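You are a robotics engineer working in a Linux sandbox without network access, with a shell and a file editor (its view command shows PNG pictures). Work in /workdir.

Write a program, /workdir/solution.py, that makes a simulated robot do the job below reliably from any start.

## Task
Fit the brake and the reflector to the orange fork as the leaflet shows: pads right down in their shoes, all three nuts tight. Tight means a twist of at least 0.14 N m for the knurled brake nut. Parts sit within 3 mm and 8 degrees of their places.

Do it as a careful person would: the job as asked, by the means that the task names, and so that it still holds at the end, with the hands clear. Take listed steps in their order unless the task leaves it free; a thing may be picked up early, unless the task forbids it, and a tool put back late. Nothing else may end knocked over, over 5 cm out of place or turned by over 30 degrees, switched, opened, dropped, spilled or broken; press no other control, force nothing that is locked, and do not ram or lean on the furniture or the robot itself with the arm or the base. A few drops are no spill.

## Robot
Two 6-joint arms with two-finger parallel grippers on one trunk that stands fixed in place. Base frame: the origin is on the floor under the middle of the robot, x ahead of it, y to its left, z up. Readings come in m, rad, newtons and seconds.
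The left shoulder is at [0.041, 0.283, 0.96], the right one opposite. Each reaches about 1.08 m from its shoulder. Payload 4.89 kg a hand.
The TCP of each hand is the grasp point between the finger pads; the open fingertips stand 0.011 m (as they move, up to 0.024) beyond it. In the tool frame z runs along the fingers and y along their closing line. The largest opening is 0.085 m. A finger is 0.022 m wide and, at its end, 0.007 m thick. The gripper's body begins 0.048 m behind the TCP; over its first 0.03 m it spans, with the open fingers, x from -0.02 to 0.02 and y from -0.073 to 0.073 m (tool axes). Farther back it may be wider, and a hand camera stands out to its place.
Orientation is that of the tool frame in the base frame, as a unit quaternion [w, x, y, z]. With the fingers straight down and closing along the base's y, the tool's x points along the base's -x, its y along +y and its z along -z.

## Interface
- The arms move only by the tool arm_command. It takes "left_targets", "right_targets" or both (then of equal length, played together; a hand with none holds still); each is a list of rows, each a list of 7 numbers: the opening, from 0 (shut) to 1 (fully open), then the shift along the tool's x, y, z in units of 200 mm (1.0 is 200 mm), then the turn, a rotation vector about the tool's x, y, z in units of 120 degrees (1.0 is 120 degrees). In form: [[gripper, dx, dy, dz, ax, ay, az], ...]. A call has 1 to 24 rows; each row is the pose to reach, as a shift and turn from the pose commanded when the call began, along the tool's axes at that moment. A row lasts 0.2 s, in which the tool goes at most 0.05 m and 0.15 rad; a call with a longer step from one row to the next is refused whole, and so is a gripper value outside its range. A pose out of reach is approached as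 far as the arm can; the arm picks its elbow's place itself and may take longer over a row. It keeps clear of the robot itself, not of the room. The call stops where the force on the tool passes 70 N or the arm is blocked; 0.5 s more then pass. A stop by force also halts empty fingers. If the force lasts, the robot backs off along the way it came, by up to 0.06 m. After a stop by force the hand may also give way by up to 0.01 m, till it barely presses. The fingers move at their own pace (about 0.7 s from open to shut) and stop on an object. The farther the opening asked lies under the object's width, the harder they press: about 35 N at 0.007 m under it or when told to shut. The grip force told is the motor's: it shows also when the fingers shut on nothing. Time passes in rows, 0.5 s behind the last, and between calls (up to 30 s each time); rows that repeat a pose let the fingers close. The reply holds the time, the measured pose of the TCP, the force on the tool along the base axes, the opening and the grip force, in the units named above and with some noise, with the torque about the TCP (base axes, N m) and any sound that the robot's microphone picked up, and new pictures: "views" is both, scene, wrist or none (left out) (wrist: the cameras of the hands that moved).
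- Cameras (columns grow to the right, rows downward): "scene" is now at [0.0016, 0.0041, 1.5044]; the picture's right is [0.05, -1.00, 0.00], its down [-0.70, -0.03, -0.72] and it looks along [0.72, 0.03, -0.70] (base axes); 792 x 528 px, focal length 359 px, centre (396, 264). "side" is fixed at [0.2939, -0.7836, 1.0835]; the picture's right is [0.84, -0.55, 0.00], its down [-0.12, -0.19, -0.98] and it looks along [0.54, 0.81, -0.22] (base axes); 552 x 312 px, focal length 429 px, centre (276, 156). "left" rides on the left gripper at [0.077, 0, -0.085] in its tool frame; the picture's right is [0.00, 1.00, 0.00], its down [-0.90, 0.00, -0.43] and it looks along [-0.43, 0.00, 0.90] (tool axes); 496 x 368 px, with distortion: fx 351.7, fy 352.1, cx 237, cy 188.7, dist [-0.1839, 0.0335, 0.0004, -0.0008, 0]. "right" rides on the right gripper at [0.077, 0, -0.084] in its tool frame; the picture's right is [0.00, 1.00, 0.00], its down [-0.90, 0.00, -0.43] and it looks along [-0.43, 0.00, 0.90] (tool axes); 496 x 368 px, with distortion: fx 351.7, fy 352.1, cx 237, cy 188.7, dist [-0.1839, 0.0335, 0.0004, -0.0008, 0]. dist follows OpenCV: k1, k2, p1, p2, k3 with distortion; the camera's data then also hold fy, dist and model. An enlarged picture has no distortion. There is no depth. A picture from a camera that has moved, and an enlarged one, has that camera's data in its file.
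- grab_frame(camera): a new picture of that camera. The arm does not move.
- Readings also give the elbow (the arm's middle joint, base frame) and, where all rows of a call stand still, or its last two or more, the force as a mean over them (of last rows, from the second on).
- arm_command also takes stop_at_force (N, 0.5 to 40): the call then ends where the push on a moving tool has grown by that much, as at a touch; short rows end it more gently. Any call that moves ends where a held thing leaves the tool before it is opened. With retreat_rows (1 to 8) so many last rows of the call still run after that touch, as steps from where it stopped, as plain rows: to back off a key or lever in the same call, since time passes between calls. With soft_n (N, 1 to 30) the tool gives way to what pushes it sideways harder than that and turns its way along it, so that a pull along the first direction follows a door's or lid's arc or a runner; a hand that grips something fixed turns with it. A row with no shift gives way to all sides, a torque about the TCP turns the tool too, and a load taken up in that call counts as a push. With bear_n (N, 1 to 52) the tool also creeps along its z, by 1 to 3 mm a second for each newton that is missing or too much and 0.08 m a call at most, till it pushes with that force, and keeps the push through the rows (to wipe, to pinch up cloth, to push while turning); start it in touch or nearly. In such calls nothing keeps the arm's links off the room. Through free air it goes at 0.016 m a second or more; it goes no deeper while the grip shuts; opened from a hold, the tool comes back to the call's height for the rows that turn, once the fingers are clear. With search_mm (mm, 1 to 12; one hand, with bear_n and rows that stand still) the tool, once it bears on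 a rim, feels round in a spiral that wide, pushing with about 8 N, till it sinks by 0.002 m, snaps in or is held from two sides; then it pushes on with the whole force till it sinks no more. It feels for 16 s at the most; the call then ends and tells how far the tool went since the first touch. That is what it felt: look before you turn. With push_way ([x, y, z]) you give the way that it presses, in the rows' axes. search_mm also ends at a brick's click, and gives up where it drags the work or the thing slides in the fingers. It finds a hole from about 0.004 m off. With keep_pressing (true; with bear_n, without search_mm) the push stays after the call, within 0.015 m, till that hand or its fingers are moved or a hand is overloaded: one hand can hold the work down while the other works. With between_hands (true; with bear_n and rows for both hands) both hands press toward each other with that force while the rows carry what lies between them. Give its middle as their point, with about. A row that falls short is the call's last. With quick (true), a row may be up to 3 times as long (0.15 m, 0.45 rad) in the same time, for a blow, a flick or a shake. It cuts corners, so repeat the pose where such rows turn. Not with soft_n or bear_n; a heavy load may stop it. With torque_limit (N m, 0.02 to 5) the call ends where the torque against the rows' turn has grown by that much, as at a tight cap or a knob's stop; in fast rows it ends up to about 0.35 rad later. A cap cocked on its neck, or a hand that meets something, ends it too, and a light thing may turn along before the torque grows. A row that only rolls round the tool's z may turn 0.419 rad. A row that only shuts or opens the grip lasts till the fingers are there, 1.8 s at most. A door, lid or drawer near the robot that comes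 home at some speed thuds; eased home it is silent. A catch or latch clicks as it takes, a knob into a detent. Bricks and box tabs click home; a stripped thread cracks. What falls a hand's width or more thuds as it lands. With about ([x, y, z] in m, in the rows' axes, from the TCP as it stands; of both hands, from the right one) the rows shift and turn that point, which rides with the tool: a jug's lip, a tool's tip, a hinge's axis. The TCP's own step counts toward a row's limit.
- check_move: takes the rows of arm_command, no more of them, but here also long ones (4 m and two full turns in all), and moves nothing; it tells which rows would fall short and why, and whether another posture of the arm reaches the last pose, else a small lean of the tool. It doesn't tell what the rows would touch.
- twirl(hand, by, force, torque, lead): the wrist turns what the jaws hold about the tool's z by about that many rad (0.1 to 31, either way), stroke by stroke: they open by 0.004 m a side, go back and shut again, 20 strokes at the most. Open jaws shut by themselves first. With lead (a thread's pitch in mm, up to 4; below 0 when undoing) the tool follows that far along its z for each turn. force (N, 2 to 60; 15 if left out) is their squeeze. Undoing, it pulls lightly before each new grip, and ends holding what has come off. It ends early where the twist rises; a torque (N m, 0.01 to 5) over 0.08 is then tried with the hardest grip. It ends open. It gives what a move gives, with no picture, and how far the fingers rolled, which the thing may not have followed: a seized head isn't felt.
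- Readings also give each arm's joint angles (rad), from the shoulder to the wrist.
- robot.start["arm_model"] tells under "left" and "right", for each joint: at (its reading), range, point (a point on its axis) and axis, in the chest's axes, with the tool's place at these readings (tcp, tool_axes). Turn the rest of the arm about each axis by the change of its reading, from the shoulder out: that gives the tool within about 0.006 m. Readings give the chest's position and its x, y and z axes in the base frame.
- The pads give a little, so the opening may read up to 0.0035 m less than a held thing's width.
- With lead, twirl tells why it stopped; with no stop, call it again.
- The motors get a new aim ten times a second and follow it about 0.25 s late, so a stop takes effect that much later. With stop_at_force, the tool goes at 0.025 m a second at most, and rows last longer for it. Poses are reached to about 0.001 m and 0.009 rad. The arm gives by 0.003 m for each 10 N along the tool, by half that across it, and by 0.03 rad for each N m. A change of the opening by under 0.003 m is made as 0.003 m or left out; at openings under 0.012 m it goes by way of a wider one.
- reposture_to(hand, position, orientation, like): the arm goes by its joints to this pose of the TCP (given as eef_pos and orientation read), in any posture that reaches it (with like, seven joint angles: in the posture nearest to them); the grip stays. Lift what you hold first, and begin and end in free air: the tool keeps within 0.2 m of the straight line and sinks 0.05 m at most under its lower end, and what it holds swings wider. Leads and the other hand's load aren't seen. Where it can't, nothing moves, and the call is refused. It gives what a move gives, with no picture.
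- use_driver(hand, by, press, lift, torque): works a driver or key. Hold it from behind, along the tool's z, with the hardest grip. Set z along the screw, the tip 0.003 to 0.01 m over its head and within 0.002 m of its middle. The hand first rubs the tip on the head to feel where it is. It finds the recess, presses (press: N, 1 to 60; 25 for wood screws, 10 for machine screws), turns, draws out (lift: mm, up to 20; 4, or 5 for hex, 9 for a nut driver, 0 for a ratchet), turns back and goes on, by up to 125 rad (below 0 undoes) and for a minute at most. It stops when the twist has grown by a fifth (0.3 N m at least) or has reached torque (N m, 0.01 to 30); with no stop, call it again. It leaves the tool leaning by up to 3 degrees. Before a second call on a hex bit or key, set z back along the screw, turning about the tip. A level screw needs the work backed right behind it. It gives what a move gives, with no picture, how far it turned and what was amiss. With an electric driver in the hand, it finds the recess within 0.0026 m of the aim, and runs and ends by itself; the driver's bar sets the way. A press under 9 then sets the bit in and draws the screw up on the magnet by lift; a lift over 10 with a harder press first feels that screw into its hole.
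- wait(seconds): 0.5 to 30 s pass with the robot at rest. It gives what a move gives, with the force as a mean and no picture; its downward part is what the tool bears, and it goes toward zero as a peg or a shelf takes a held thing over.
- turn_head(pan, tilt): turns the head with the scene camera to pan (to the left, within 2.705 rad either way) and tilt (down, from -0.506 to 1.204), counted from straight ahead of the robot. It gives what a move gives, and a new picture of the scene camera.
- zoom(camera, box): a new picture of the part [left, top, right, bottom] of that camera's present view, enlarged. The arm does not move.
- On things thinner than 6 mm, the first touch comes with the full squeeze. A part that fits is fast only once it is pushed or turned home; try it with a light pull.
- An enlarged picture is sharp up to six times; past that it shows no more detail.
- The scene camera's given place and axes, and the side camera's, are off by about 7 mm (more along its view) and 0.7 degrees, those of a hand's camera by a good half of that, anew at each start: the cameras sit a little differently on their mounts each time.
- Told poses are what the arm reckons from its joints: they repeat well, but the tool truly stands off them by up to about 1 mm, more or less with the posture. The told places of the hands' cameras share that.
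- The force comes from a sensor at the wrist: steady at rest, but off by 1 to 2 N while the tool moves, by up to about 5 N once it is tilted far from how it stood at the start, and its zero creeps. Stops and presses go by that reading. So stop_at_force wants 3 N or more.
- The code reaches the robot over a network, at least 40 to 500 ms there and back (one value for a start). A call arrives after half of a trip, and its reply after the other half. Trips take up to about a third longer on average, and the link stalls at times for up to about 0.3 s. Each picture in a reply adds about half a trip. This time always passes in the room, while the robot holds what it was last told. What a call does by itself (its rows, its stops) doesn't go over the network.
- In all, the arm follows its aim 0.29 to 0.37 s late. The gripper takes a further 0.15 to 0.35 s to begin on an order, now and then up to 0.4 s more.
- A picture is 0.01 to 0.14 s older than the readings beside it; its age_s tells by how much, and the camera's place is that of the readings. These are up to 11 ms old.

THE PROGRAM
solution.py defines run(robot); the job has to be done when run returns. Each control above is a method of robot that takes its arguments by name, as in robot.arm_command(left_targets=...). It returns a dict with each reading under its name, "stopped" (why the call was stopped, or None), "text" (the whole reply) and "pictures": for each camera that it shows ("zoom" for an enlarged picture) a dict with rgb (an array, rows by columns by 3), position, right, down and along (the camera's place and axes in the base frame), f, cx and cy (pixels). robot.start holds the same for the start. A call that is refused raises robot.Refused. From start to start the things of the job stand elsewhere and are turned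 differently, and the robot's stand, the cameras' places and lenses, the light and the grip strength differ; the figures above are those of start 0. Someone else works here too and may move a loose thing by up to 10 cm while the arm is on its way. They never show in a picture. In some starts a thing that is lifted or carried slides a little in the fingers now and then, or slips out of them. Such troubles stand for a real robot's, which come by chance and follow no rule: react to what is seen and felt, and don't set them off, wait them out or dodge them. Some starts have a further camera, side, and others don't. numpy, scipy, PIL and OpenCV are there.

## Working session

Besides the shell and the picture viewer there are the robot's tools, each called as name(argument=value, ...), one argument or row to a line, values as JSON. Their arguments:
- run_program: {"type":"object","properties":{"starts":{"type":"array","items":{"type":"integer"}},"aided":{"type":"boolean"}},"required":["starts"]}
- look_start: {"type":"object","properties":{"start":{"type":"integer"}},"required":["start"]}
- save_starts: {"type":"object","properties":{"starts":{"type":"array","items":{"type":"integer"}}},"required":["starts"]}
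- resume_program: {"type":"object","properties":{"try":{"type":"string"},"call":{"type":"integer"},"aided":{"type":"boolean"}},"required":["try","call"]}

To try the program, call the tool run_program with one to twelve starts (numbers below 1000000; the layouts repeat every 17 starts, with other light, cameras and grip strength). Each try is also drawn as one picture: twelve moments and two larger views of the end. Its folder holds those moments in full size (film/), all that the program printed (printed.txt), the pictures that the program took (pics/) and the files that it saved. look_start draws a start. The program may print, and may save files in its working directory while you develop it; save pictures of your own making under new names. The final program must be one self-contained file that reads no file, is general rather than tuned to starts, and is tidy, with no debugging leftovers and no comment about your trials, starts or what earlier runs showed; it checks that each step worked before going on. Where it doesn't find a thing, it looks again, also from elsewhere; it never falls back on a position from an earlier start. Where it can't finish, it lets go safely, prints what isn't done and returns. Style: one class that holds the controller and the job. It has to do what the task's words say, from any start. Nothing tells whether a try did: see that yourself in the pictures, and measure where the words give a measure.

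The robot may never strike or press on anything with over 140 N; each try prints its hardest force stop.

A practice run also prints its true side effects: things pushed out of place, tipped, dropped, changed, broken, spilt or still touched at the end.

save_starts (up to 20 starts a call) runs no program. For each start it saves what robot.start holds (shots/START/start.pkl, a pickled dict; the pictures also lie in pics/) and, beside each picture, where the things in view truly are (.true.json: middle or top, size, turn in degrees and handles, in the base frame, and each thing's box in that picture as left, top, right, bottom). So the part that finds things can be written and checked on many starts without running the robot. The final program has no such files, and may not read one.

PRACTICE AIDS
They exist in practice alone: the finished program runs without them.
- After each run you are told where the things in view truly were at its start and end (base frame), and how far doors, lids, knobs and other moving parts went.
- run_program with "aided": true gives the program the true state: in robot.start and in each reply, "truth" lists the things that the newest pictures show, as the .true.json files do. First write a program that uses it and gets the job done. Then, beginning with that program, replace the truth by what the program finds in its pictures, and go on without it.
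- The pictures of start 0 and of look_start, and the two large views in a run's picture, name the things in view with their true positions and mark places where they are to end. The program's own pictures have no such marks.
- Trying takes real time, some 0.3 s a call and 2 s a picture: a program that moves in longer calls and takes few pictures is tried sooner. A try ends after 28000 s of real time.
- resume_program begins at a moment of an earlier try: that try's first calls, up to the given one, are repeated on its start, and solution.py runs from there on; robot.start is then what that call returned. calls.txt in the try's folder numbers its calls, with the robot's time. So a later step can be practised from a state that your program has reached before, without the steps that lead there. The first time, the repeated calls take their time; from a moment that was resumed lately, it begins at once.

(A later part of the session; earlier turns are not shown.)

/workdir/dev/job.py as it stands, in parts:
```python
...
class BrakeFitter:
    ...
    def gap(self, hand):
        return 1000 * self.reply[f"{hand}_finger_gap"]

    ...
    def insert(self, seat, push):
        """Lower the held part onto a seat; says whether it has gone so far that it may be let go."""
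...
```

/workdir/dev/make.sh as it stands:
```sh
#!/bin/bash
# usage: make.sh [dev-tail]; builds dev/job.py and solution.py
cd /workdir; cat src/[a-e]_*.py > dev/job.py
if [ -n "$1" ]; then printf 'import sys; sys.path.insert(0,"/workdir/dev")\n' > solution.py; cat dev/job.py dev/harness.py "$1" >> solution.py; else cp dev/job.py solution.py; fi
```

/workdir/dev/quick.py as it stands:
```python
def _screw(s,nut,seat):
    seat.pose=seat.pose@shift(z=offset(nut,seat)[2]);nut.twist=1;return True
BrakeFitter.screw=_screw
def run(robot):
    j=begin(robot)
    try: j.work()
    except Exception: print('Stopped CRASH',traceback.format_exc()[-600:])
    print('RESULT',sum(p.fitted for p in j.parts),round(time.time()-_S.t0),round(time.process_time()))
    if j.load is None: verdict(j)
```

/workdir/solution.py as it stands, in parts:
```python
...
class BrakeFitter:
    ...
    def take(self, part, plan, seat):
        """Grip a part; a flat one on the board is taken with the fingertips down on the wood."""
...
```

run_program(
  starts=[79,67,179,48,96,101,54,55,57,60,66,58],
  aided=true,
)

```text
start 79: the program ran to its end; ended at 1325 s after 702 calls; force stops 0; side effects: none; picture: runs/033_start79/film.png
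truly, at the start (base frame, m): cradle brake arm middle [0.826, 0.404, 0.743], turned 179.0 degrees; clamp brake arm middle [0.745, -0.298, 0.741], turned -128.0 degrees; brake pad middle [0.81, 0.18, 0.769], turned -90.0 degrees; boss washer middle [0.8, 0.08, 0.752], turned -90.0 degrees; booster sleeve middle [0.855, 0.08, 0.757], turned -90.0 degrees; brake pad middle [0.81, 0.135, 0.769], turned -90.0 degrees; booster sleeve middle [0.855, 0.032, 0.757], turned -90.0 degrees; brake booster middle [0.985, 0.359, 0.753], turned -90.0 degrees; white reflector middle [0.985, -0.343, 0.754], turned -90.0 degrees; knurled brake nut middle [0.825, -0.035, 0.756], turned -90.0 degrees; knurled brake nut middle [0.825, -0.085, 0.756], turned -90.0 degrees; knurled brake nut middle [0.825, -0.135, 0.756], turned -90.0 degrees
truly, at the end (base frame, m): cradle brake arm middle [0.946, -0.033, 0.794], turned -91.0 degrees; clamp brake arm middle [1.023, -0.03, 0.796], turned -90.0 degrees; brake pad middle [1.004, -0.015, 0.802], turned 90.0 degrees; boss washer middle [1.027, 0.014, 0.822], turned -52.0 degrees; booster sleeve middle [1.027, 0.014, 0.829], turned -43.0 degrees; brake pad middle [0.967, -0.015, 0.802], turned -91.0 degrees; booster sleeve middle [0.943, 0.014, 0.829], turned 8.0 degrees; brake booster middle [0.985, -0.026, 0.838], turned -90.0 degrees; white reflector middle [0.985, -0.147, 0.812], turned -91.0 degrees; knurled brake nut middle [1.027, 0.015, 0.851], turned -160.0 degrees; knurled brake nut middle [0.943, 0.015, 0.851], turned 131.0 degrees; knurled brake nut middle [0.985, -0.119, 0.821], turned -49.0 degrees
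RESULT 13 2158 98

start 67: the program ran to its end; ended at 1030 s after 546 calls; force stops 0; side effects: none; picture: runs/033_start67/film.png
truly, at the start (base frame, m): cradle brake arm middle [0.755, 0.436, 0.743], turned 68.0 degrees; clamp brake arm middle [0.791, -0.239, 0.742], turned 124.0 degrees; brake pad middle [0.76, 0.33, 0.769], turned -90.0 degrees; boss washer middle [0.75, 0.23, 0.752], turned -90.0 degrees; booster sleeve middle [0.805, 0.23, 0.757], turned -90.0 degrees; brake pad middle [0.76, 0.285, 0.769], turned -90.0 degrees; boss washer middle [0.75, 0.182, 0.752], turned -90.0 degrees; booster sleeve middle [0.805, 0.182, 0.757], turned -90.0 degrees; brake booster middle [0.935, 0.509, 0.753], turned -90.0 degrees; white reflector middle [0.935, -0.193, 0.754], turned -90.0 degrees; knurled brake nut middle [0.775, 0.115, 0.756], turned -90.0 degrees; knurled brake nut middle [0.775, 0.065, 0.756], turned -90.0 degrees; knurled brake nut middle [0.775, 0.015, 0.756], turned -90.0 degrees
truly, at the end (base frame, m): cradle brake arm middle [0.897, 0.117, 0.794], turned -90.0 degrees; clamp brake arm middle [0.974, 0.12, 0.796], turned -89.0 degrees; brake pad middle [0.955, 0.135, 0.802], turned 90.0 degrees; boss washer middle [0.977, 0.165, 0.822], turned -17.0 degrees; booster sleeve middle [0.977, 0.164, 0.829], turned -167.0 degrees; brake pad middle [0.916, 0.135, 0.802], turned -90.0 degrees; boss washer middle [0.893, 0.164, 0.822], turned -4.0 degrees; booster sleeve middle [0.893, 0.165, 0.829], turned -164.0 degrees; brake booster middle [0.935, 0.124, 0.838], turned -90.0 degrees; white reflector middle [0.936, 0.003, 0.812], turned -90.0 degrees; knurled brake nut middle [0.977, 0.165, 0.851], turned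 88.0 degrees; knurled brake nut middle [0.893, 0.165, 0.851], turned -173.0 degrees; knurled brake nut middle [0.935, 0.031, 0.821], turned -13.0 degrees
RESULT 13 1569 79

start 179: the program ran to its end; ended at 1048 s after 499 calls; force stops 0; side effects: none; picture: runs/033_start179/film.png
truly, at the start (base frame, m): cradle brake arm middle [0.722, 0.312, 0.743], turned -12.0 degrees; clamp brake arm middle [0.72, -0.15, 0.741], turned -66.0 degrees; brake pad middle [0.76, 0.18, 0.769], turned -90.0 degrees; boss washer middle [0.75, 0.08, 0.752], turned -90.0 degrees; booster sleeve middle [0.805, 0.08, 0.757], turned -90.0 degrees; brake pad middle [0.76, 0.135, 0.769], turned -90.0 degrees; boss washer middle [0.75, 0.032, 0.752], turned -90.0 degrees; booster sleeve middle [0.805, 0.032, 0.757], turned -90.0 degrees; brake booster middle [0.935, 0.359, 0.753], turned -90.0 degrees; white reflector middle [0.935, -0.343, 0.754], turned -90.0 degrees; knurled brake nut middle [0.775, -0.035, 0.756], turned -90.0 degrees; knurled brake nut middle [0.775, -0.085, 0.756], turned -90.0 degrees; knurled brake nut middle [0.775, -0.135, 0.756], turned -90.0 degrees
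truly, at the end (base frame, m): cradle brake arm middle [0.896, -0.033, 0.794], turned -91.0 degrees; clamp brake arm middle [0.974, -0.03, 0.796], turned -89.0 degrees; brake pad middle [0.953, -0.015, 0.802], turned 91.0 degrees; boss washer middle [0.977, 0.015, 0.822], turned -38.0 degrees; booster sleeve middle [0.977, 0.015, 0.829], turned -101.0 degrees; brake pad middle [0.916, -0.015, 0.802], turned -91.0 degrees; boss washer middle [0.893, 0.014, 0.822], turned 10.0 degrees; booster sleeve middle [0.893, 0.014, 0.83], turned -109.0 degrees; brake booster middle [0.935, -0.026, 0.838], turned -90.0 degrees; white reflector middle [0.935, -0.147, 0.812], turned -91.0 degrees; knurled brake nut middle [0.977, 0.015, 0.851], turned -162.0 degrees; knurled brake nut middle [0.893, 0.015, 0.851], turned -47.0 degrees; knurled brake nut middle [0.935, -0.119, 0.821], turned 126.0 degrees
RESULT 13 1579 74

start 48: the program ran to its end; ended at 1118 s after 631 calls; force stops 0; side effects: none; picture: runs/033_start48/film.png
truly, at the start (base frame, m): cradle brake arm middle [0.74, 0.346, 0.769], turned 45.0 degrees; clamp brake arm middle [0.716, -0.28, 0.757], turned 12.0 degrees; brake pad middle [0.71, 0.23, 0.769], turned -90.0 degrees; boss washer middle [0.7, 0.13, 0.752], turned -90.0 degrees; booster sleeve middle [0.755, 0.13, 0.757], turned -90.0 degrees; brake pad middle [0.71, 0.185, 0.769], turned -90.0 degrees; boss washer middle [0.7, 0.082, 0.752], turned -90.0 degrees; booster sleeve middle [0.755, 0.082, 0.757], turned -90.0 degrees; brake booster middle [0.885, 0.409, 0.753], turned -90.0 degrees; white reflector middle [0.885, -0.293, 0.754], turned -90.0 degrees; knurled brake nut middle [0.725, 0.015, 0.756], turned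 -90.0 degrees; knurled brake nut middle [0.725, -0.035, 0.756], turned -90.0 degrees; knurled brake nut middle [0.725, -0.085, 0.756], turned -90.0 degrees
truly, at the end (base frame, m): cradle brake arm middle [0.846, 0.017, 0.794], turned -91.0 degrees; clamp brake arm middle [0.923, 0.02, 0.796], turned -90.0 degrees; brake pad middle [0.903, 0.035, 0.802], turned 90.0 degrees; boss washer middle [0.927, 0.065, 0.822], turned 16.0 degrees; booster sleeve middle [0.927, 0.064, 0.829], turned -162.0 degrees; brake pad middle [0.867, 0.035, 0.802], turned -90.0 degrees; boss washer middle [0.843, 0.064, 0.822], turned 29.0 degrees; booster sleeve middle [0.843, 0.064, 0.829], turned -114.0 degrees; brake booster middle [0.885, 0.024, 0.838], turned -90.0 degrees; white reflector middle [0.885, -0.096, 0.812], turned -90.0 degrees; knurled brake nut middle [0.927, 0.065, 0.851], turned 120.0 degrees; knurled brake nut middle [0.843, 0.065, 0.851], turned -143.0 degrees; knurled brake nut middle [0.885, -0.069, 0.821], turned -112.0 degrees
RESULT 13 1849 106

start 96: the program ran to its end; ended at 1103 s after 591 calls; force stops 0; side effects: none; picture: runs/033_start96/film.png
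truly, at the start (base frame, m): cradle brake arm middle [0.826, 0.404, 0.743], turned 179.0 degrees; clamp brake arm middle [0.745, -0.298, 0.741], turned -128.0 degrees; brake pad middle [0.81, 0.18, 0.769], turned -90.0 degrees; boss washer middle [0.8, 0.08, 0.752], turned -90.0 degrees; booster sleeve middle [0.855, 0.08, 0.757], turned -90.0 degrees; brake pad middle [0.81, 0.135, 0.769], turned -90.0 degrees; boss washer middle [0.8, 0.032, 0.752], turned -90.0 degrees; booster sleeve middle [0.855, 0.032, 0.757], turned -90.0 degrees; brake booster middle [0.985, 0.359, 0.753], turned -90.0 degrees; white reflector middle [0.985, -0.343, 0.754], turned -90.0 degrees; knurled brake nut middle [0.825, -0.035, 0.756], turned -90.0 degrees; knurled brake nut middle [0.825, -0.085, 0.756], turned -90.0 degrees; knurled brake nut middle [0.825, -0.135, 0.756], turned -90.0 degrees
truly, at the end (base frame, m): cradle brake arm middle [0.947, -0.033, 0.794], turned -90.0 degrees; clamp brake arm middle [1.023, -0.03, 0.796], turned -90.0 degrees; brake pad middle [1.003, -0.015, 0.802], turned 90.0 degrees; boss washer middle [1.027, 0.014, 0.822], turned -7.0 degrees; brake pad middle [0.966, -0.015, 0.802], turned -91.0 degrees; boss washer middle [0.943, 0.014, 0.822], turned 0.0 degrees; brake booster middle [0.985, -0.027, 0.838], turned -90.0 degrees; white reflector middle [0.985, -0.147, 0.812], turned -90.0 degrees; knurled brake nut middle [1.027, 0.014, 0.851], turned -106.0 degrees; knurled brake nut middle [0.943, 0.014, 0.851], turned -117.0 degrees; knurled brake nut middle [0.985, -0.12, 0.821], turned -15.0 degrees
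RESULT 13 1679 84

start 101: the program ran to its end; ended at 984 s after 561 calls; force stops 0; side effects: none; picture: runs/033_start101/film.png
truly, at the start (base frame, m): cradle brake arm middle [0.755, 0.436, 0.743], turned 68.0 degrees; clamp brake arm middle [0.791, -0.239, 0.742], turned 124.0 degrees; brake pad middle [0.76, 0.33, 0.769], turned -90.0 degrees; boss washer middle [0.75, 0.23, 0.752], turned -90.0 degrees; booster sleeve middle [0.805, 0.23, 0.757], turned -90.0 degrees; brake pad middle [0.76, 0.285, 0.769], turned -90.0 degrees; boss washer middle [0.75, 0.182, 0.752], turned -90.0 degrees; booster sleeve middle [0.805, 0.182, 0.757], turned -90.0 degrees; brake booster middle [0.935, 0.509, 0.753], turned -90.0 degrees; white reflector middle [0.935, -0.193, 0.754], turned -90.0 degrees; knurled brake nut middle [0.775, 0.115, 0.756], turned -90.0 degrees; knurled brake nut middle [0.775, 0.065, 0.756], turned -90.0 degrees; knurled brake nut middle [0.775, 0.015, 0.756], turned -90.0 degrees
truly, at the end (base frame, m): cradle brake arm middle [0.896, 0.117, 0.794], turned -91.0 degrees; clamp brake arm middle [0.973, 0.12, 0.796], turned -90.0 degrees; brake pad middle [0.953, 0.135, 0.802], turned 89.0 degrees; boss washer middle [0.977, 0.165, 0.822], turned 15.0 degrees; booster sleeve middle [0.977, 0.164, 0.829], turned -165.0 degrees; brake pad middle [0.916, 0.134, 0.802], turned -92.0 degrees; booster sleeve middle [0.893, 0.164, 0.829], turned -113.0 degrees; brake booster middle [0.935, 0.124, 0.838], turned -90.0 degrees; white reflector middle [0.935, 0.003, 0.812], turned -91.0 degrees; knurled brake nut middle [0.977, 0.165, 0.851], turned 138.0 degrees; knurled brake nut middle [0.893, 0.165, 0.851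], turned -133.0 degrees; knurled brake nut middle [0.935, 0.031, 0.821], turned 22.0 degrees
RESULT 13 1634 79

start 54: the program ran to its end; ended at 945 s after 533 calls; force stops 0; side effects: none; picture: runs/033_start54/film.png
truly, at the start (base frame, m): cradle brake arm middle [0.804, 0.413, 0.743], turned 159.0 degrees; clamp brake arm middle [0.715, -0.052, 0.741], turned -99.0 degrees; brake pad middle [0.76, 0.23, 0.769], turned -90.0 degrees; boss washer middle [0.75, 0.13, 0.752], turned -90.0 degrees; booster sleeve middle [0.805, 0.13, 0.757], turned -90.0 degrees; brake pad middle [0.76, 0.185, 0.769], turned -90.0 degrees; boss washer middle [0.75, 0.082, 0.752], turned -90.0 degrees; booster sleeve middle [0.805, 0.082, 0.757], turned -90.0 degrees; brake booster middle [0.935, 0.409, 0.753], turned -90.0 degrees; white reflector middle [0.935, -0.293, 0.754], turned -90.0 degrees; knurled brake nut middle [0.775, 0.015, 0.756], turned -90.0 degrees; knurled brake nut middle [0.775, -0.035, 0.756], turned -90.0 degrees; knurled brake nut middle [0.775, -0.085, 0.756], turned -90.0 degrees
truly, at the end (base frame, m): cradle brake arm middle [0.896, 0.017, 0.794], turned -90.0 degrees; clamp brake arm middle [0.973, 0.02, 0.796], turned -90.0 degrees; brake pad middle [0.952, 0.035, 0.802], turned 90.0 degrees; boss washer middle [0.977, 0.064, 0.822], turned -82.0 degrees; booster sleeve middle [0.977, 0.065, 0.829], turned -64.0 degrees; brake pad middle [0.916, 0.035, 0.802], turned -90.0 degrees; boss washer middle [0.893, 0.065, 0.822], turned -46.0 degrees; booster sleeve middle [0.893, 0.064, 0.829], turned -130.0 degrees; brake booster middle [0.935, 0.024, 0.838], turned -90.0 degrees; white reflector middle [0.935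, -0.097, 0.812], turned -90.0 degrees; knurled brake nut middle [0.977, 0.065, 0.851], turned -149.0 degrees; knurled brake nut middle [0.893, 0.065, 0.851], turned -46.0 degrees; knurled brake nut middle [0.935, -0.069, 0.821], turned 144.0 degrees
RESULT 13 1387 77

start 55: the program ran to its end; ended at 1019 s after 523 calls; force stops 0; side effects: none; picture: runs/033_start55/film.png
truly, at the start (base frame, m): cradle brake arm middle [0.727, 0.475, 0.741], turned -132.0 degrees; clamp brake arm middle [0.805, -0.233, 0.745], turned 22.0 degrees; brake pad middle [0.76, 0.28, 0.769], turned -90.0 degrees; boss washer middle [0.75, 0.18, 0.752], turned -90.0 degrees; booster sleeve middle [0.805, 0.18, 0.757], turned -90.0 degrees; brake pad middle [0.76, 0.235, 0.769], turned -90.0 degrees; boss washer middle [0.75, 0.132, 0.752], turned -90.0 degrees; booster sleeve middle [0.805, 0.132, 0.757], turned -90.0 degrees; brake booster middle [0.935, 0.459, 0.753], turned -90.0 degrees; white reflector middle [0.935, -0.243, 0.754], turned -90.0 degrees; knurled brake nut middle [0.775, 0.065, 0.756], turned -90.0 degrees; knurled brake nut middle [0.775, 0.015, 0.756], turned -90.0 degrees; knurled brake nut middle [0.775, -0.035, 0.756], turned -90.0 degrees
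truly, at the end (base frame, m): cradle brake arm middle [0.896, 0.067, 0.794], turned -91.0 degrees; clamp brake arm middle [0.974, 0.07, 0.796], turned -89.0 degrees; brake pad middle [0.953, 0.085, 0.802], turned 90.0 degrees; boss washer middle [0.977, 0.114, 0.822], turned 166.0 degrees; booster sleeve middle [0.977, 0.114, 0.829], turned 30.0 degrees; brake pad middle [0.916, 0.084, 0.802], turned -91.0 degrees; boss washer middle [0.893, 0.114, 0.822], turned 100.0 degrees; booster sleeve middle [0.893, 0.114, 0.829], turned -85.0 degrees; brake booster middle [0.935, 0.074, 0.838], turned -90.0 degrees; white reflector middle [0.935, -0.047, 0.812], turned -90.0 degrees; knurled brake nut middle [0.977, 0.115, 0.851], turned 146.0 degrees; knurled brake nut middle [0.893, 0.115, 0.851], turned -133.0 degrees; knurled brake nut middle [0.935, -0.019, 0.821], turned 58.0 degrees
RESULT 13 1628 76

start 57: the program ran to its end; ended at 998 s after 560 calls; force stops 0; side effects: none; picture: runs/033_start57/film.png
truly, at the start (base frame, m): cradle brake arm middle [0.797, 0.383, 0.767], turned -147.0 degrees; clamp brake arm middle [0.81, -0.311, 0.745], turned 36.0 degrees; brake pad middle [0.76, 0.23, 0.769], turned -90.0 degrees; boss washer middle [0.75, 0.13, 0.752], turned -90.0 degrees; booster sleeve middle [0.805, 0.13, 0.757], turned -90.0 degrees; brake pad middle [0.76, 0.185, 0.769], turned -90.0 degrees; boss washer middle [0.75, 0.082, 0.752], turned -90.0 degrees; booster sleeve middle [0.805, 0.082, 0.757], turned -90.0 degrees; brake booster middle [0.935, 0.409, 0.753], turned -90.0 degrees; white reflector middle [0.935, -0.293, 0.754], turned -90.0 degrees; knurled brake nut middle [0.775, 0.015, 0.756], turned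 -90.0 degrees; knurled brake nut middle [0.775, -0.035, 0.756], turned -90.0 degrees; knurled brake nut middle [0.775, -0.085, 0.756], turned -90.0 degrees
truly, at the end (base frame, m): cradle brake arm middle [0.897, 0.017, 0.794], turned -90.0 degrees; clamp brake arm middle [0.974, 0.02, 0.796], turned -89.0 degrees; brake pad middle [0.953, 0.035, 0.802], turned 91.0 degrees; boss washer middle [0.977, 0.065, 0.822], turned -36.0 degrees; booster sleeve middle [0.977, 0.065, 0.829], turned -60.0 degrees; brake pad middle [0.917, 0.035, 0.802], turned -90.0 degrees; boss washer middle [0.893, 0.064, 0.822], turned 30.0 degrees; booster sleeve middle [0.893, 0.064, 0.829], turned -132.0 degrees; brake booster middle [0.935, 0.023, 0.838], turned -90.0 degrees; white reflector middle [0.935, -0.097, 0.812], turned -90.0 degrees; knurled brake nut middle [0.977, 0.065, 0.851], turned -81.0 degrees; knurled brake nut middle [0.893, 0.065, 0.851], turned -143.0 degrees; knurled brake nut middle [0.935, -0.069, 0.821], turned -154.0 degrees
RESULT 13 1612 74

start 60: the program ran to its end; ended at 1296 s after 614 calls; force stops 0; side effects: none; picture: runs/033_start60/film.png
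truly, at the start (base frame, m): cradle brake arm middle [0.722, 0.312, 0.743], turned -12.0 degrees; clamp brake arm middle [0.72, -0.15, 0.741], turned -66.0 degrees; brake pad middle [0.76, 0.18, 0.769], turned -90.0 degrees; boss washer middle [0.75, 0.08, 0.752], turned -90.0 degrees; booster sleeve middle [0.805, 0.08, 0.757], turned -90.0 degrees; brake pad middle [0.76, 0.135, 0.769], turned -90.0 degrees; boss washer middle [0.75, 0.032, 0.752], turned -90.0 degrees; booster sleeve middle [0.805, 0.032, 0.757], turned -90.0 degrees; brake booster middle [0.935, 0.359, 0.753], turned -90.0 degrees; white reflector middle [0.935, -0.343, 0.754], turned -90.0 degrees; knurled brake nut middle [0.775, -0.035, 0.756], turned -90.0 degrees; knurled brake nut middle [0.775, -0.085, 0.756], turned -90.0 degrees; knurled brake nut middle [0.775, -0.135, 0.756], turned -90.0 degrees
truly, at the end (base frame, m): cradle brake arm middle [0.896, -0.033, 0.794], turned -90.0 degrees; clamp brake arm middle [0.973, -0.03, 0.796], turned -90.0 degrees; brake pad middle [0.953, -0.015, 0.802], turned 90.0 degrees; boss washer middle [0.977, 0.015, 0.822], turned -46.0 degrees; booster sleeve middle [0.977, 0.014, 0.829], turned -60.0 degrees; brake pad middle [0.916, -0.015, 0.802], turned -91.0 degrees; boss washer middle [0.893, 0.014, 0.822], turned 35.0 degrees; booster sleeve middle [0.893, 0.014, 0.829], turned -115.0 degrees; brake booster middle [0.935, -0.026, 0.838], turned -90.0 degrees; white reflector middle [0.935, -0.147, 0.812], turned -90.0 degrees; knurled brake nut middle [0.977, 0.014, 0.851], turned -102.0 degrees; knurled brake nut middle [0.893, 0.015, 0.851], turned -34.0 degrees; knurled brake nut middle [0.935, -0.119, 0.821], turned -134.0 degrees
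RESULT 13 2114 94

start 66: the program ran to its end; ended at 1185 s after 580 calls; force stops 0; side effects: none; picture: runs/033_start66/film.png
truly, at the start (base frame, m): cradle brake arm middle [0.734, 0.479, 0.743], turned 132.0 degrees; clamp brake arm middle [0.713, -0.181, 0.74], turned 81.0 degrees; brake pad middle [0.76, 0.28, 0.769], turned -90.0 degrees; boss washer middle [0.75, 0.18, 0.752], turned -90.0 degrees; booster sleeve middle [0.805, 0.18, 0.757], turned -90.0 degrees; brake pad middle [0.76, 0.235, 0.769], turned -90.0 degrees; boss washer middle [0.75, 0.132, 0.752], turned -90.0 degrees; booster sleeve middle [0.805, 0.132, 0.757], turned -90.0 degrees; brake booster middle [0.935, 0.459, 0.753], turned -90.0 degrees; white reflector middle [0.935, -0.243, 0.754], turned -90.0 degrees; knurled brake nut middle [0.775, 0.065, 0.756], turned -90.0 degrees; knurled brake nut middle [0.775, 0.015, 0.756], turned -90.0 degrees; knurled brake nut middle [0.775, -0.035, 0.756], turned -90.0 degrees
truly, at the end (base frame, m): cradle brake arm middle [0.897, 0.068, 0.794], turned -90.0 degrees; clamp brake arm middle [0.975, 0.07, 0.796], turned -88.0 degrees; brake pad middle [0.954, 0.085, 0.802], turned 92.0 degrees; boss washer middle [0.977, 0.115, 0.822], turned -1.0 degrees; booster sleeve middle [0.977, 0.115, 0.829], turned 179.0 degrees; brake pad middle [0.917, 0.085, 0.802], turned -91.0 degrees; boss washer middle [0.893, 0.114, 0.822], turned 15.0 degrees; booster sleeve middle [0.893, 0.115, 0.829], turned -131.0 degrees; brake booster middle [0.935, 0.073, 0.838], turned -90.0 degrees; white reflector middle [0.935, -0.047, 0.812], turned -90.0 degrees; knurled brake nut middle [0.977, 0.115, 0.851], turned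 119.0 degrees; knurled brake nut middle [0.893, 0.115, 0.851], turned -159.0 degrees; knurled brake nut middle [0.935, -0.019, 0.821], turned 29.0 degrees
RESULT 13 1735 89

start 58: the program ran to its end; ended at 1041 s after 601 calls; force stops 0; side effects: none; picture: runs/033_start58/film.png
truly, at the start (base frame, m): cradle brake arm middle [0.737, 0.343, 0.77], turned 122.0 degrees; clamp brake arm middle [0.761, -0.267, 0.77], turned -13.0 degrees; brake pad middle [0.71, 0.23, 0.769], turned -90.0 degrees; boss washer middle [0.7, 0.13, 0.752], turned -90.0 degrees; booster sleeve middle [0.755, 0.13, 0.757], turned -90.0 degrees; brake pad middle [0.71, 0.185, 0.769], turned -90.0 degrees; boss washer middle [0.7, 0.082, 0.752], turned -90.0 degrees; booster sleeve middle [0.755, 0.082, 0.757], turned -90.0 degrees; brake booster middle [0.885, 0.409, 0.753], turned -90.0 degrees; white reflector middle [0.885, -0.293, 0.754], turned -90.0 degrees; knurled brake nut middle [0.725, 0.015, 0.756], turned -90.0 degrees; knurled brake nut middle [0.725, -0.035, 0.756], turned -90.0 degrees; knurled brake nut middle [0.725, -0.085, 0.756], turned -90.0 degrees; brake board middle [0.81, 0.065, 0.759], turned -90.0 degrees; fork jig middle [0.885, 0.062, 0.793], turned -90.0 degrees
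truly, at the end (base frame, m): cradle brake arm middle [0.847, 0.017, 0.794], turned -90.0 degrees; clamp brake arm middle [0.924, 0.02, 0.796], turned -89.0 degrees; brake pad middle [0.903, 0.035, 0.802], turned 91.0 degrees; boss washer middle [0.927, 0.064, 0.822], turned 61.0 degrees; booster sleeve middle [0.927, 0.064, 0.829], turned 151.0 degrees; brake pad middle [0.867, 0.035, 0.802], turned -90.0 degrees; boss washer middle [0.843, 0.064, 0.822], turned 74.0 degrees; booster sleeve middle [0.843, 0.064, 0.829], turned 172.0 degrees; brake booster middle [0.885, 0.024, 0.838], turned -90.0 degrees; white reflector middle [0.885, -0.097, 0.812], turned -90.0 degrees; knurled brake nut middle [0.927, 0.065, 0.851], turned 164.0 degrees; knurled brake nut middle [0.843, 0.065, 0.851], turned -13.0 degrees; knurled brake nut middle [0.885, -0.069, 0.821], turned -114.0 degrees
RESULT 13 1755 88
```

```bash
cd /workdir; cp -r src src_ctx9b; cat dev/tr.sh dev/lg.sh; dev/tr.sh 033 79 67 179 48 96 101 54 55 57 60 66 58 | cut -c1-170
```

```text
#!/bin/bash
# tr.sh RUN start... : troubles and steps
r=$1;shift
for s in "$@"; do echo "== $s"; grep -E "TROUBLE|twist_held|INJECT|FAILED|put_on.*: *gap" /workdir/runs/${r}_start$s/log.txt | sed 's/ gap.*//; s/ t=[0-9]* TROUBLE in//; s/ t=[0-9]*//; s/ is not where.*/ lost/; s/  */ /g; s/\(\.[0-9][0-9][0-9]\)[0-9]*/\1/; s/: the / /; s/twist_held : //; s/can.t be gripped where it lies/nogrip/; /INJECT/s/\.[0-9]*//g' | awk '{k=$0; sub(/^[0-9]+ /,"",k); if(k!=l) printf "%s | ", $0; l=k}' | cut -c1-${W:-1100}; done
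#!/bin/bash
# lg.sh RUN start fromcall tocall : log excerpt
awk -v a=$3 -v b=$4 '/^[0-9]+ t=/{c=$1} c>=a && c<=b' /workdir/runs/$1_start$2/log.txt | grep -v "^SAVED" | sed 's/  */ /g; s/ t=[0-9]*//; s/ ([0-9]*s)$//; s/\[ /[/g; s/STOP call \([0-9]*\): stopped in row \([0-9]*\) ([a-z]* hand): the \([a-z]*\).*/STOP \1 r\2 \3/; s/-0\. /0 /g; s/ 0\. / 0 /g' | cut -c1-170
== 79
80 put_on clamp arm:  | 153 put_on cradle arm:  | 233 put_on pad:  | 233 put_on clamp arm:  | 279 put_on pad:  | 279 put_on cradle arm:  | 314 put_on washer:  | 379 put_o
== 67
84 put_on clamp arm:  | 153 put_on cradle arm:  | 193 put_on pad:  | 193 put_on clamp arm:  | 236 put_on pad:  | 236 put_on cradle arm:  | 268 put_on washer:  | 338 put_o
== 179
81 put_on clamp arm:  | 114 put_on cradle arm:  | 155 put_on pad:  | 155 put_on clamp arm:  | 200 put_on pad:  | 200 put_on cradle arm:  | 232 put_on washer:  | 297 put_o
== 48
85 put_on clamp arm:  | 122 put_on cradle arm:  | 161 put_on pad:  | 183 put_on clamp arm:  | 224 put_on pad:  | 224 put_on cradle arm:  | 256 put_on washer:  | 324 put_o
== 96
81 put_on clamp arm:  | 142 put_on cradle arm:  | 221 put_on pad:  | 244 put_on clamp arm:  | 286 put_on pad:  | 286 put_on cradle arm:  | 319 put_on washer:  | 384 put_o
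== 101
90 put_on clamp arm:  | 155 put_on cradle arm:  | 196 put_on pad:  | 196 put_on clamp arm:  | 238 put_on pad:  | 238 put_on cradle arm:  | 272 put_on washer:  | 333 put_o
== 54
85 put_on clamp arm:  | 149 put_on cradle arm:  | 193 put_on pad:  | 193 put_on clamp arm:  | 239 put_on pad:  | 239 put_on cradle arm:  | 269 put_on washer:  | 335 put_o
== 55
85 put_on clamp arm:  | 117 put_on cradle arm:  | 161 put_on pad:  | 184 put_on clamp arm:  | 223 put_on pad:  | 223 put_on cradle arm:  | 255 put_on washer:  | 317 put_o
== 57
88 put_on clamp arm:  | 154 put_on cradle arm:  | 194 put_on pad:  | 194 put_on clamp arm:  | 254 put_on pad:  | 254 put_on cradle arm:  | 285 put_on washer:  | 351 put_o
== 60
81 put_on clamp arm:  | 114 put_on cradle arm:  | 158 put_on pad:  | 180 put_on clamp arm:  | 225 put_on pad:  | 225 put_on cradle arm:  | 242 line_up washer lost | 296 p
== 66
81 put_on clamp arm:  | 147 put_on cradle arm:  | 187 put_on pad:  | 209 put_on clamp arm:  | 248 put_on pad:  | 248 put_on cradle arm:  | 277 put_on washer:  | 346 put_o
== 58
82 put_on clamp arm:  | 116 put_on cradle arm:  | 156 put_on pad:  | 178 put_on clamp arm:  | 217 put_on pad:  | 217 put_on cradle arm:  | 246 put_on washer:  | 310 put_o
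```

```bash
cd /workdir; cat > dev/tr.sh <<'E'
#!/bin/bash
# tr.sh RUN : troubles and retries
for d in /workdir/runs/$1_start*; do echo -n "${d##*start}: "; grep -E "TROUBLE|twist_held|INJECT|FAILED|insert.*False|nudge" $d/log.txt | sed 's/ gap.* h / h/; s/ gap.*//; s/ ([0-9]*s)//; s/ t=[0-9]* TROUBLE in//; s/ t=[0-9]*//; s/ is not where.*/ lost/; s/  */ /g; s/\(\.[0-9][0-9][0-9]\)[0-9]*/\1/; s/: the / /; s/twist_held : //; s/insert : False/miss/; s/can.t be gripped where it lies/nogrip/; /INJECT/s/\.[0-9]*//g' | awk '{k=$0; sub(/^[0-9]+ /,"",k); if(k!=l) printf "%s | ", $0; l=k}' | cut -c1-${W:-900}; echo; done | grep -v '^$'
E
dev/tr.sh 033
```

```text
101: 
179: 
48: 183 nudge clamp arm:  | 478 line_up reflector lost | 
54: 
55: 184 nudge clamp arm:  | 
57: 154 nudge cradle arm:  | 
58: 178 nudge clamp arm:  | 381 miss h6.7 | 454 line_up nut lost | 
60: 180 nudge clamp arm:  | 242 line_up washer lost | 476 line_up nut lost | 
66: 209 nudge clamp arm:  | 396 line_up booster lost | 
67: 
79: 498 line_up nut lost | 
96: 244 nudge clamp arm:  | 
```

```bash
cd /workdir; dev/lg.sh 033 60 238 296 | grep -v measure_loose | cut -c1-150; dev/lg.sh 033 58 370 392 | grep -v measure_loose| cut -c1-150
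```

```text
239 take washer: gap 17.2 F [-1.1 0.9 0.4]
240 slide : False gap 17.2 F [-0.6 0.9 0.1] h 22.3
 STOP 242 r7 held
 SOUND call 242: None
242 TROUBLE in line_up: the washer is not where it should be
 fit063 find_kit q=0.48 [-9. 2.9 0 0 0 0.9] 
 fit064 find_kit q=0.51 [-0.2 0.4 -0.5 0 0 -0.2] 
251 find_kit : gap 84.8 F [-0.4 0.6 0.8]
251 recover : gap 84.8 F [-0.4 0.6 0.8]
257 spot washer: 1 found gap 84.8 F [-0.7 0.5 0.3]
265 spot washer: 1 found gap 84.8 F [-0.5 0.8 0.3]
265 confirm washer: True gap 84.8 F [-0.5 0.8 0.3]
265 search washer: gap 84.8 F [-0.5 0.8 0.3]
265 route washer: cost 4.88 right w18 seat fork g[0 6. 12.] [lean 38 az 62 camz 0.6 spare 207][lean 37 az 30 camz 0.6 spare 43]
 fit089 come_to q=0.88 [0. 0 0.2 0 0 0 ] err [-0.4 -0.6 0.1] tilt 0/180
 fit090 come_to q=0.82 [0. 0 0 0 0. 0.] err [-0.5 -0.5 0.1] tilt 0/180
277 bear_down : False gap 24.4 F [-0.5 0 3.9]
278 take washer: gap 16.8 F [-2.5 -1.4 4. ]
279 slide : False gap 16.8 F [-0.5 -0.1 -1.3] h 12.2
 fit091 measure_load q=0.79 [0.7 0.3 0 0 0.3 -0.2] err [-0.8 0.3 -0.7] tilt 0/180
 fit092 measure_load q=0.81 [0. 0 0 0 0.1 0 ] err [-0.8 0.3 -1.2] tilt 5/180
 fit093 measure_base q=0.64 [0.1 -0.1 0.3 0 0 0. ] 
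288 line_up : gap 16.8 F [-0.4 0.1 -1. ]
290 slide : False gap 16.8 F [-0.4 -0.7 -1. ] h 9.1
290 insert : True gap 16.8 F [-0.4 -0.7 -1. ] h 9.1
 fit094 measure_base q=0.68 [0.1 0.1 0.3 0 0 0 ] 
 fit095 check_seat q=0.88 [-0.3 0.2 0.8 0 0 0 ] err [-0.3 0 0.2] tilt 0/177
296 check_seat washer: off [-0.2 -0.3 0.8 0 0. 0 ] gap 69.9 F [-0.8 -0.4 -1.3]
296 put_on washer: gap 69.9 F [-0.8 -0.4 -1.3]
296 route washer: cost 0.49 right w18 seat fork g[0 -4. 6.] [lean 30 az -53 camz 0.5 spare 101][lean 30 az 82 camz 0.5 spare 47]
 fit096 come_to q=0.76 [-0.4 -0.4 -0.4 -0.1 0 0.1] err [-0.2 0 0.1] tilt 0/0
 fit097 come_to q=0.83 [0.3 -0.6 0 0 0. 0 ] err [0.5 0.2 0.1] tilt 0/0
381 bear_down : False gap 18.4 F [0.6 0.2 5.1]
381 insert : False gap 18.4 F [0.6 0.2 5.1] h 6.7
382 slide : False gap 18.4 F [1.1 0.5 0.1] h 20.5
 fit094 measure_load q=0.49 [-0.9 -0.6 0.1 -0.1 -2.4 1.7] err [-0.3 0.2 0.8] dyaw 0 tilt 2/7
 fit095 measure_load q=0.69 [-0.5 0.5 0.1 0.2 -0.3 0.5] err [0.4 -0.1 1.6] dyaw -0 tilt 8/7
 fit096 measure_base q=0.59 [0.5 0.2 -0.5 0 0. 0 ] 
392 line_up : gap 18.4 F [1.5 0.4 1. ]
 STOP 394 r6 force
```

```bash
cd /workdir; dev/make.sh; python3 -m pyflakes solution.py 2>&1 | head; wc solution.py; awk 'length>125' solution.py | wc -l; grep -c "TROUBLE in take.*not where" runs/0{25,28,33}_*/log.txt | grep -v ":0"
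```

```text
python3.13: No module named pyflakes
 1566 10297 82518 solution.py
7
runs/025_start107/log.txt:1
runs/028_start67/log.txt:1
```

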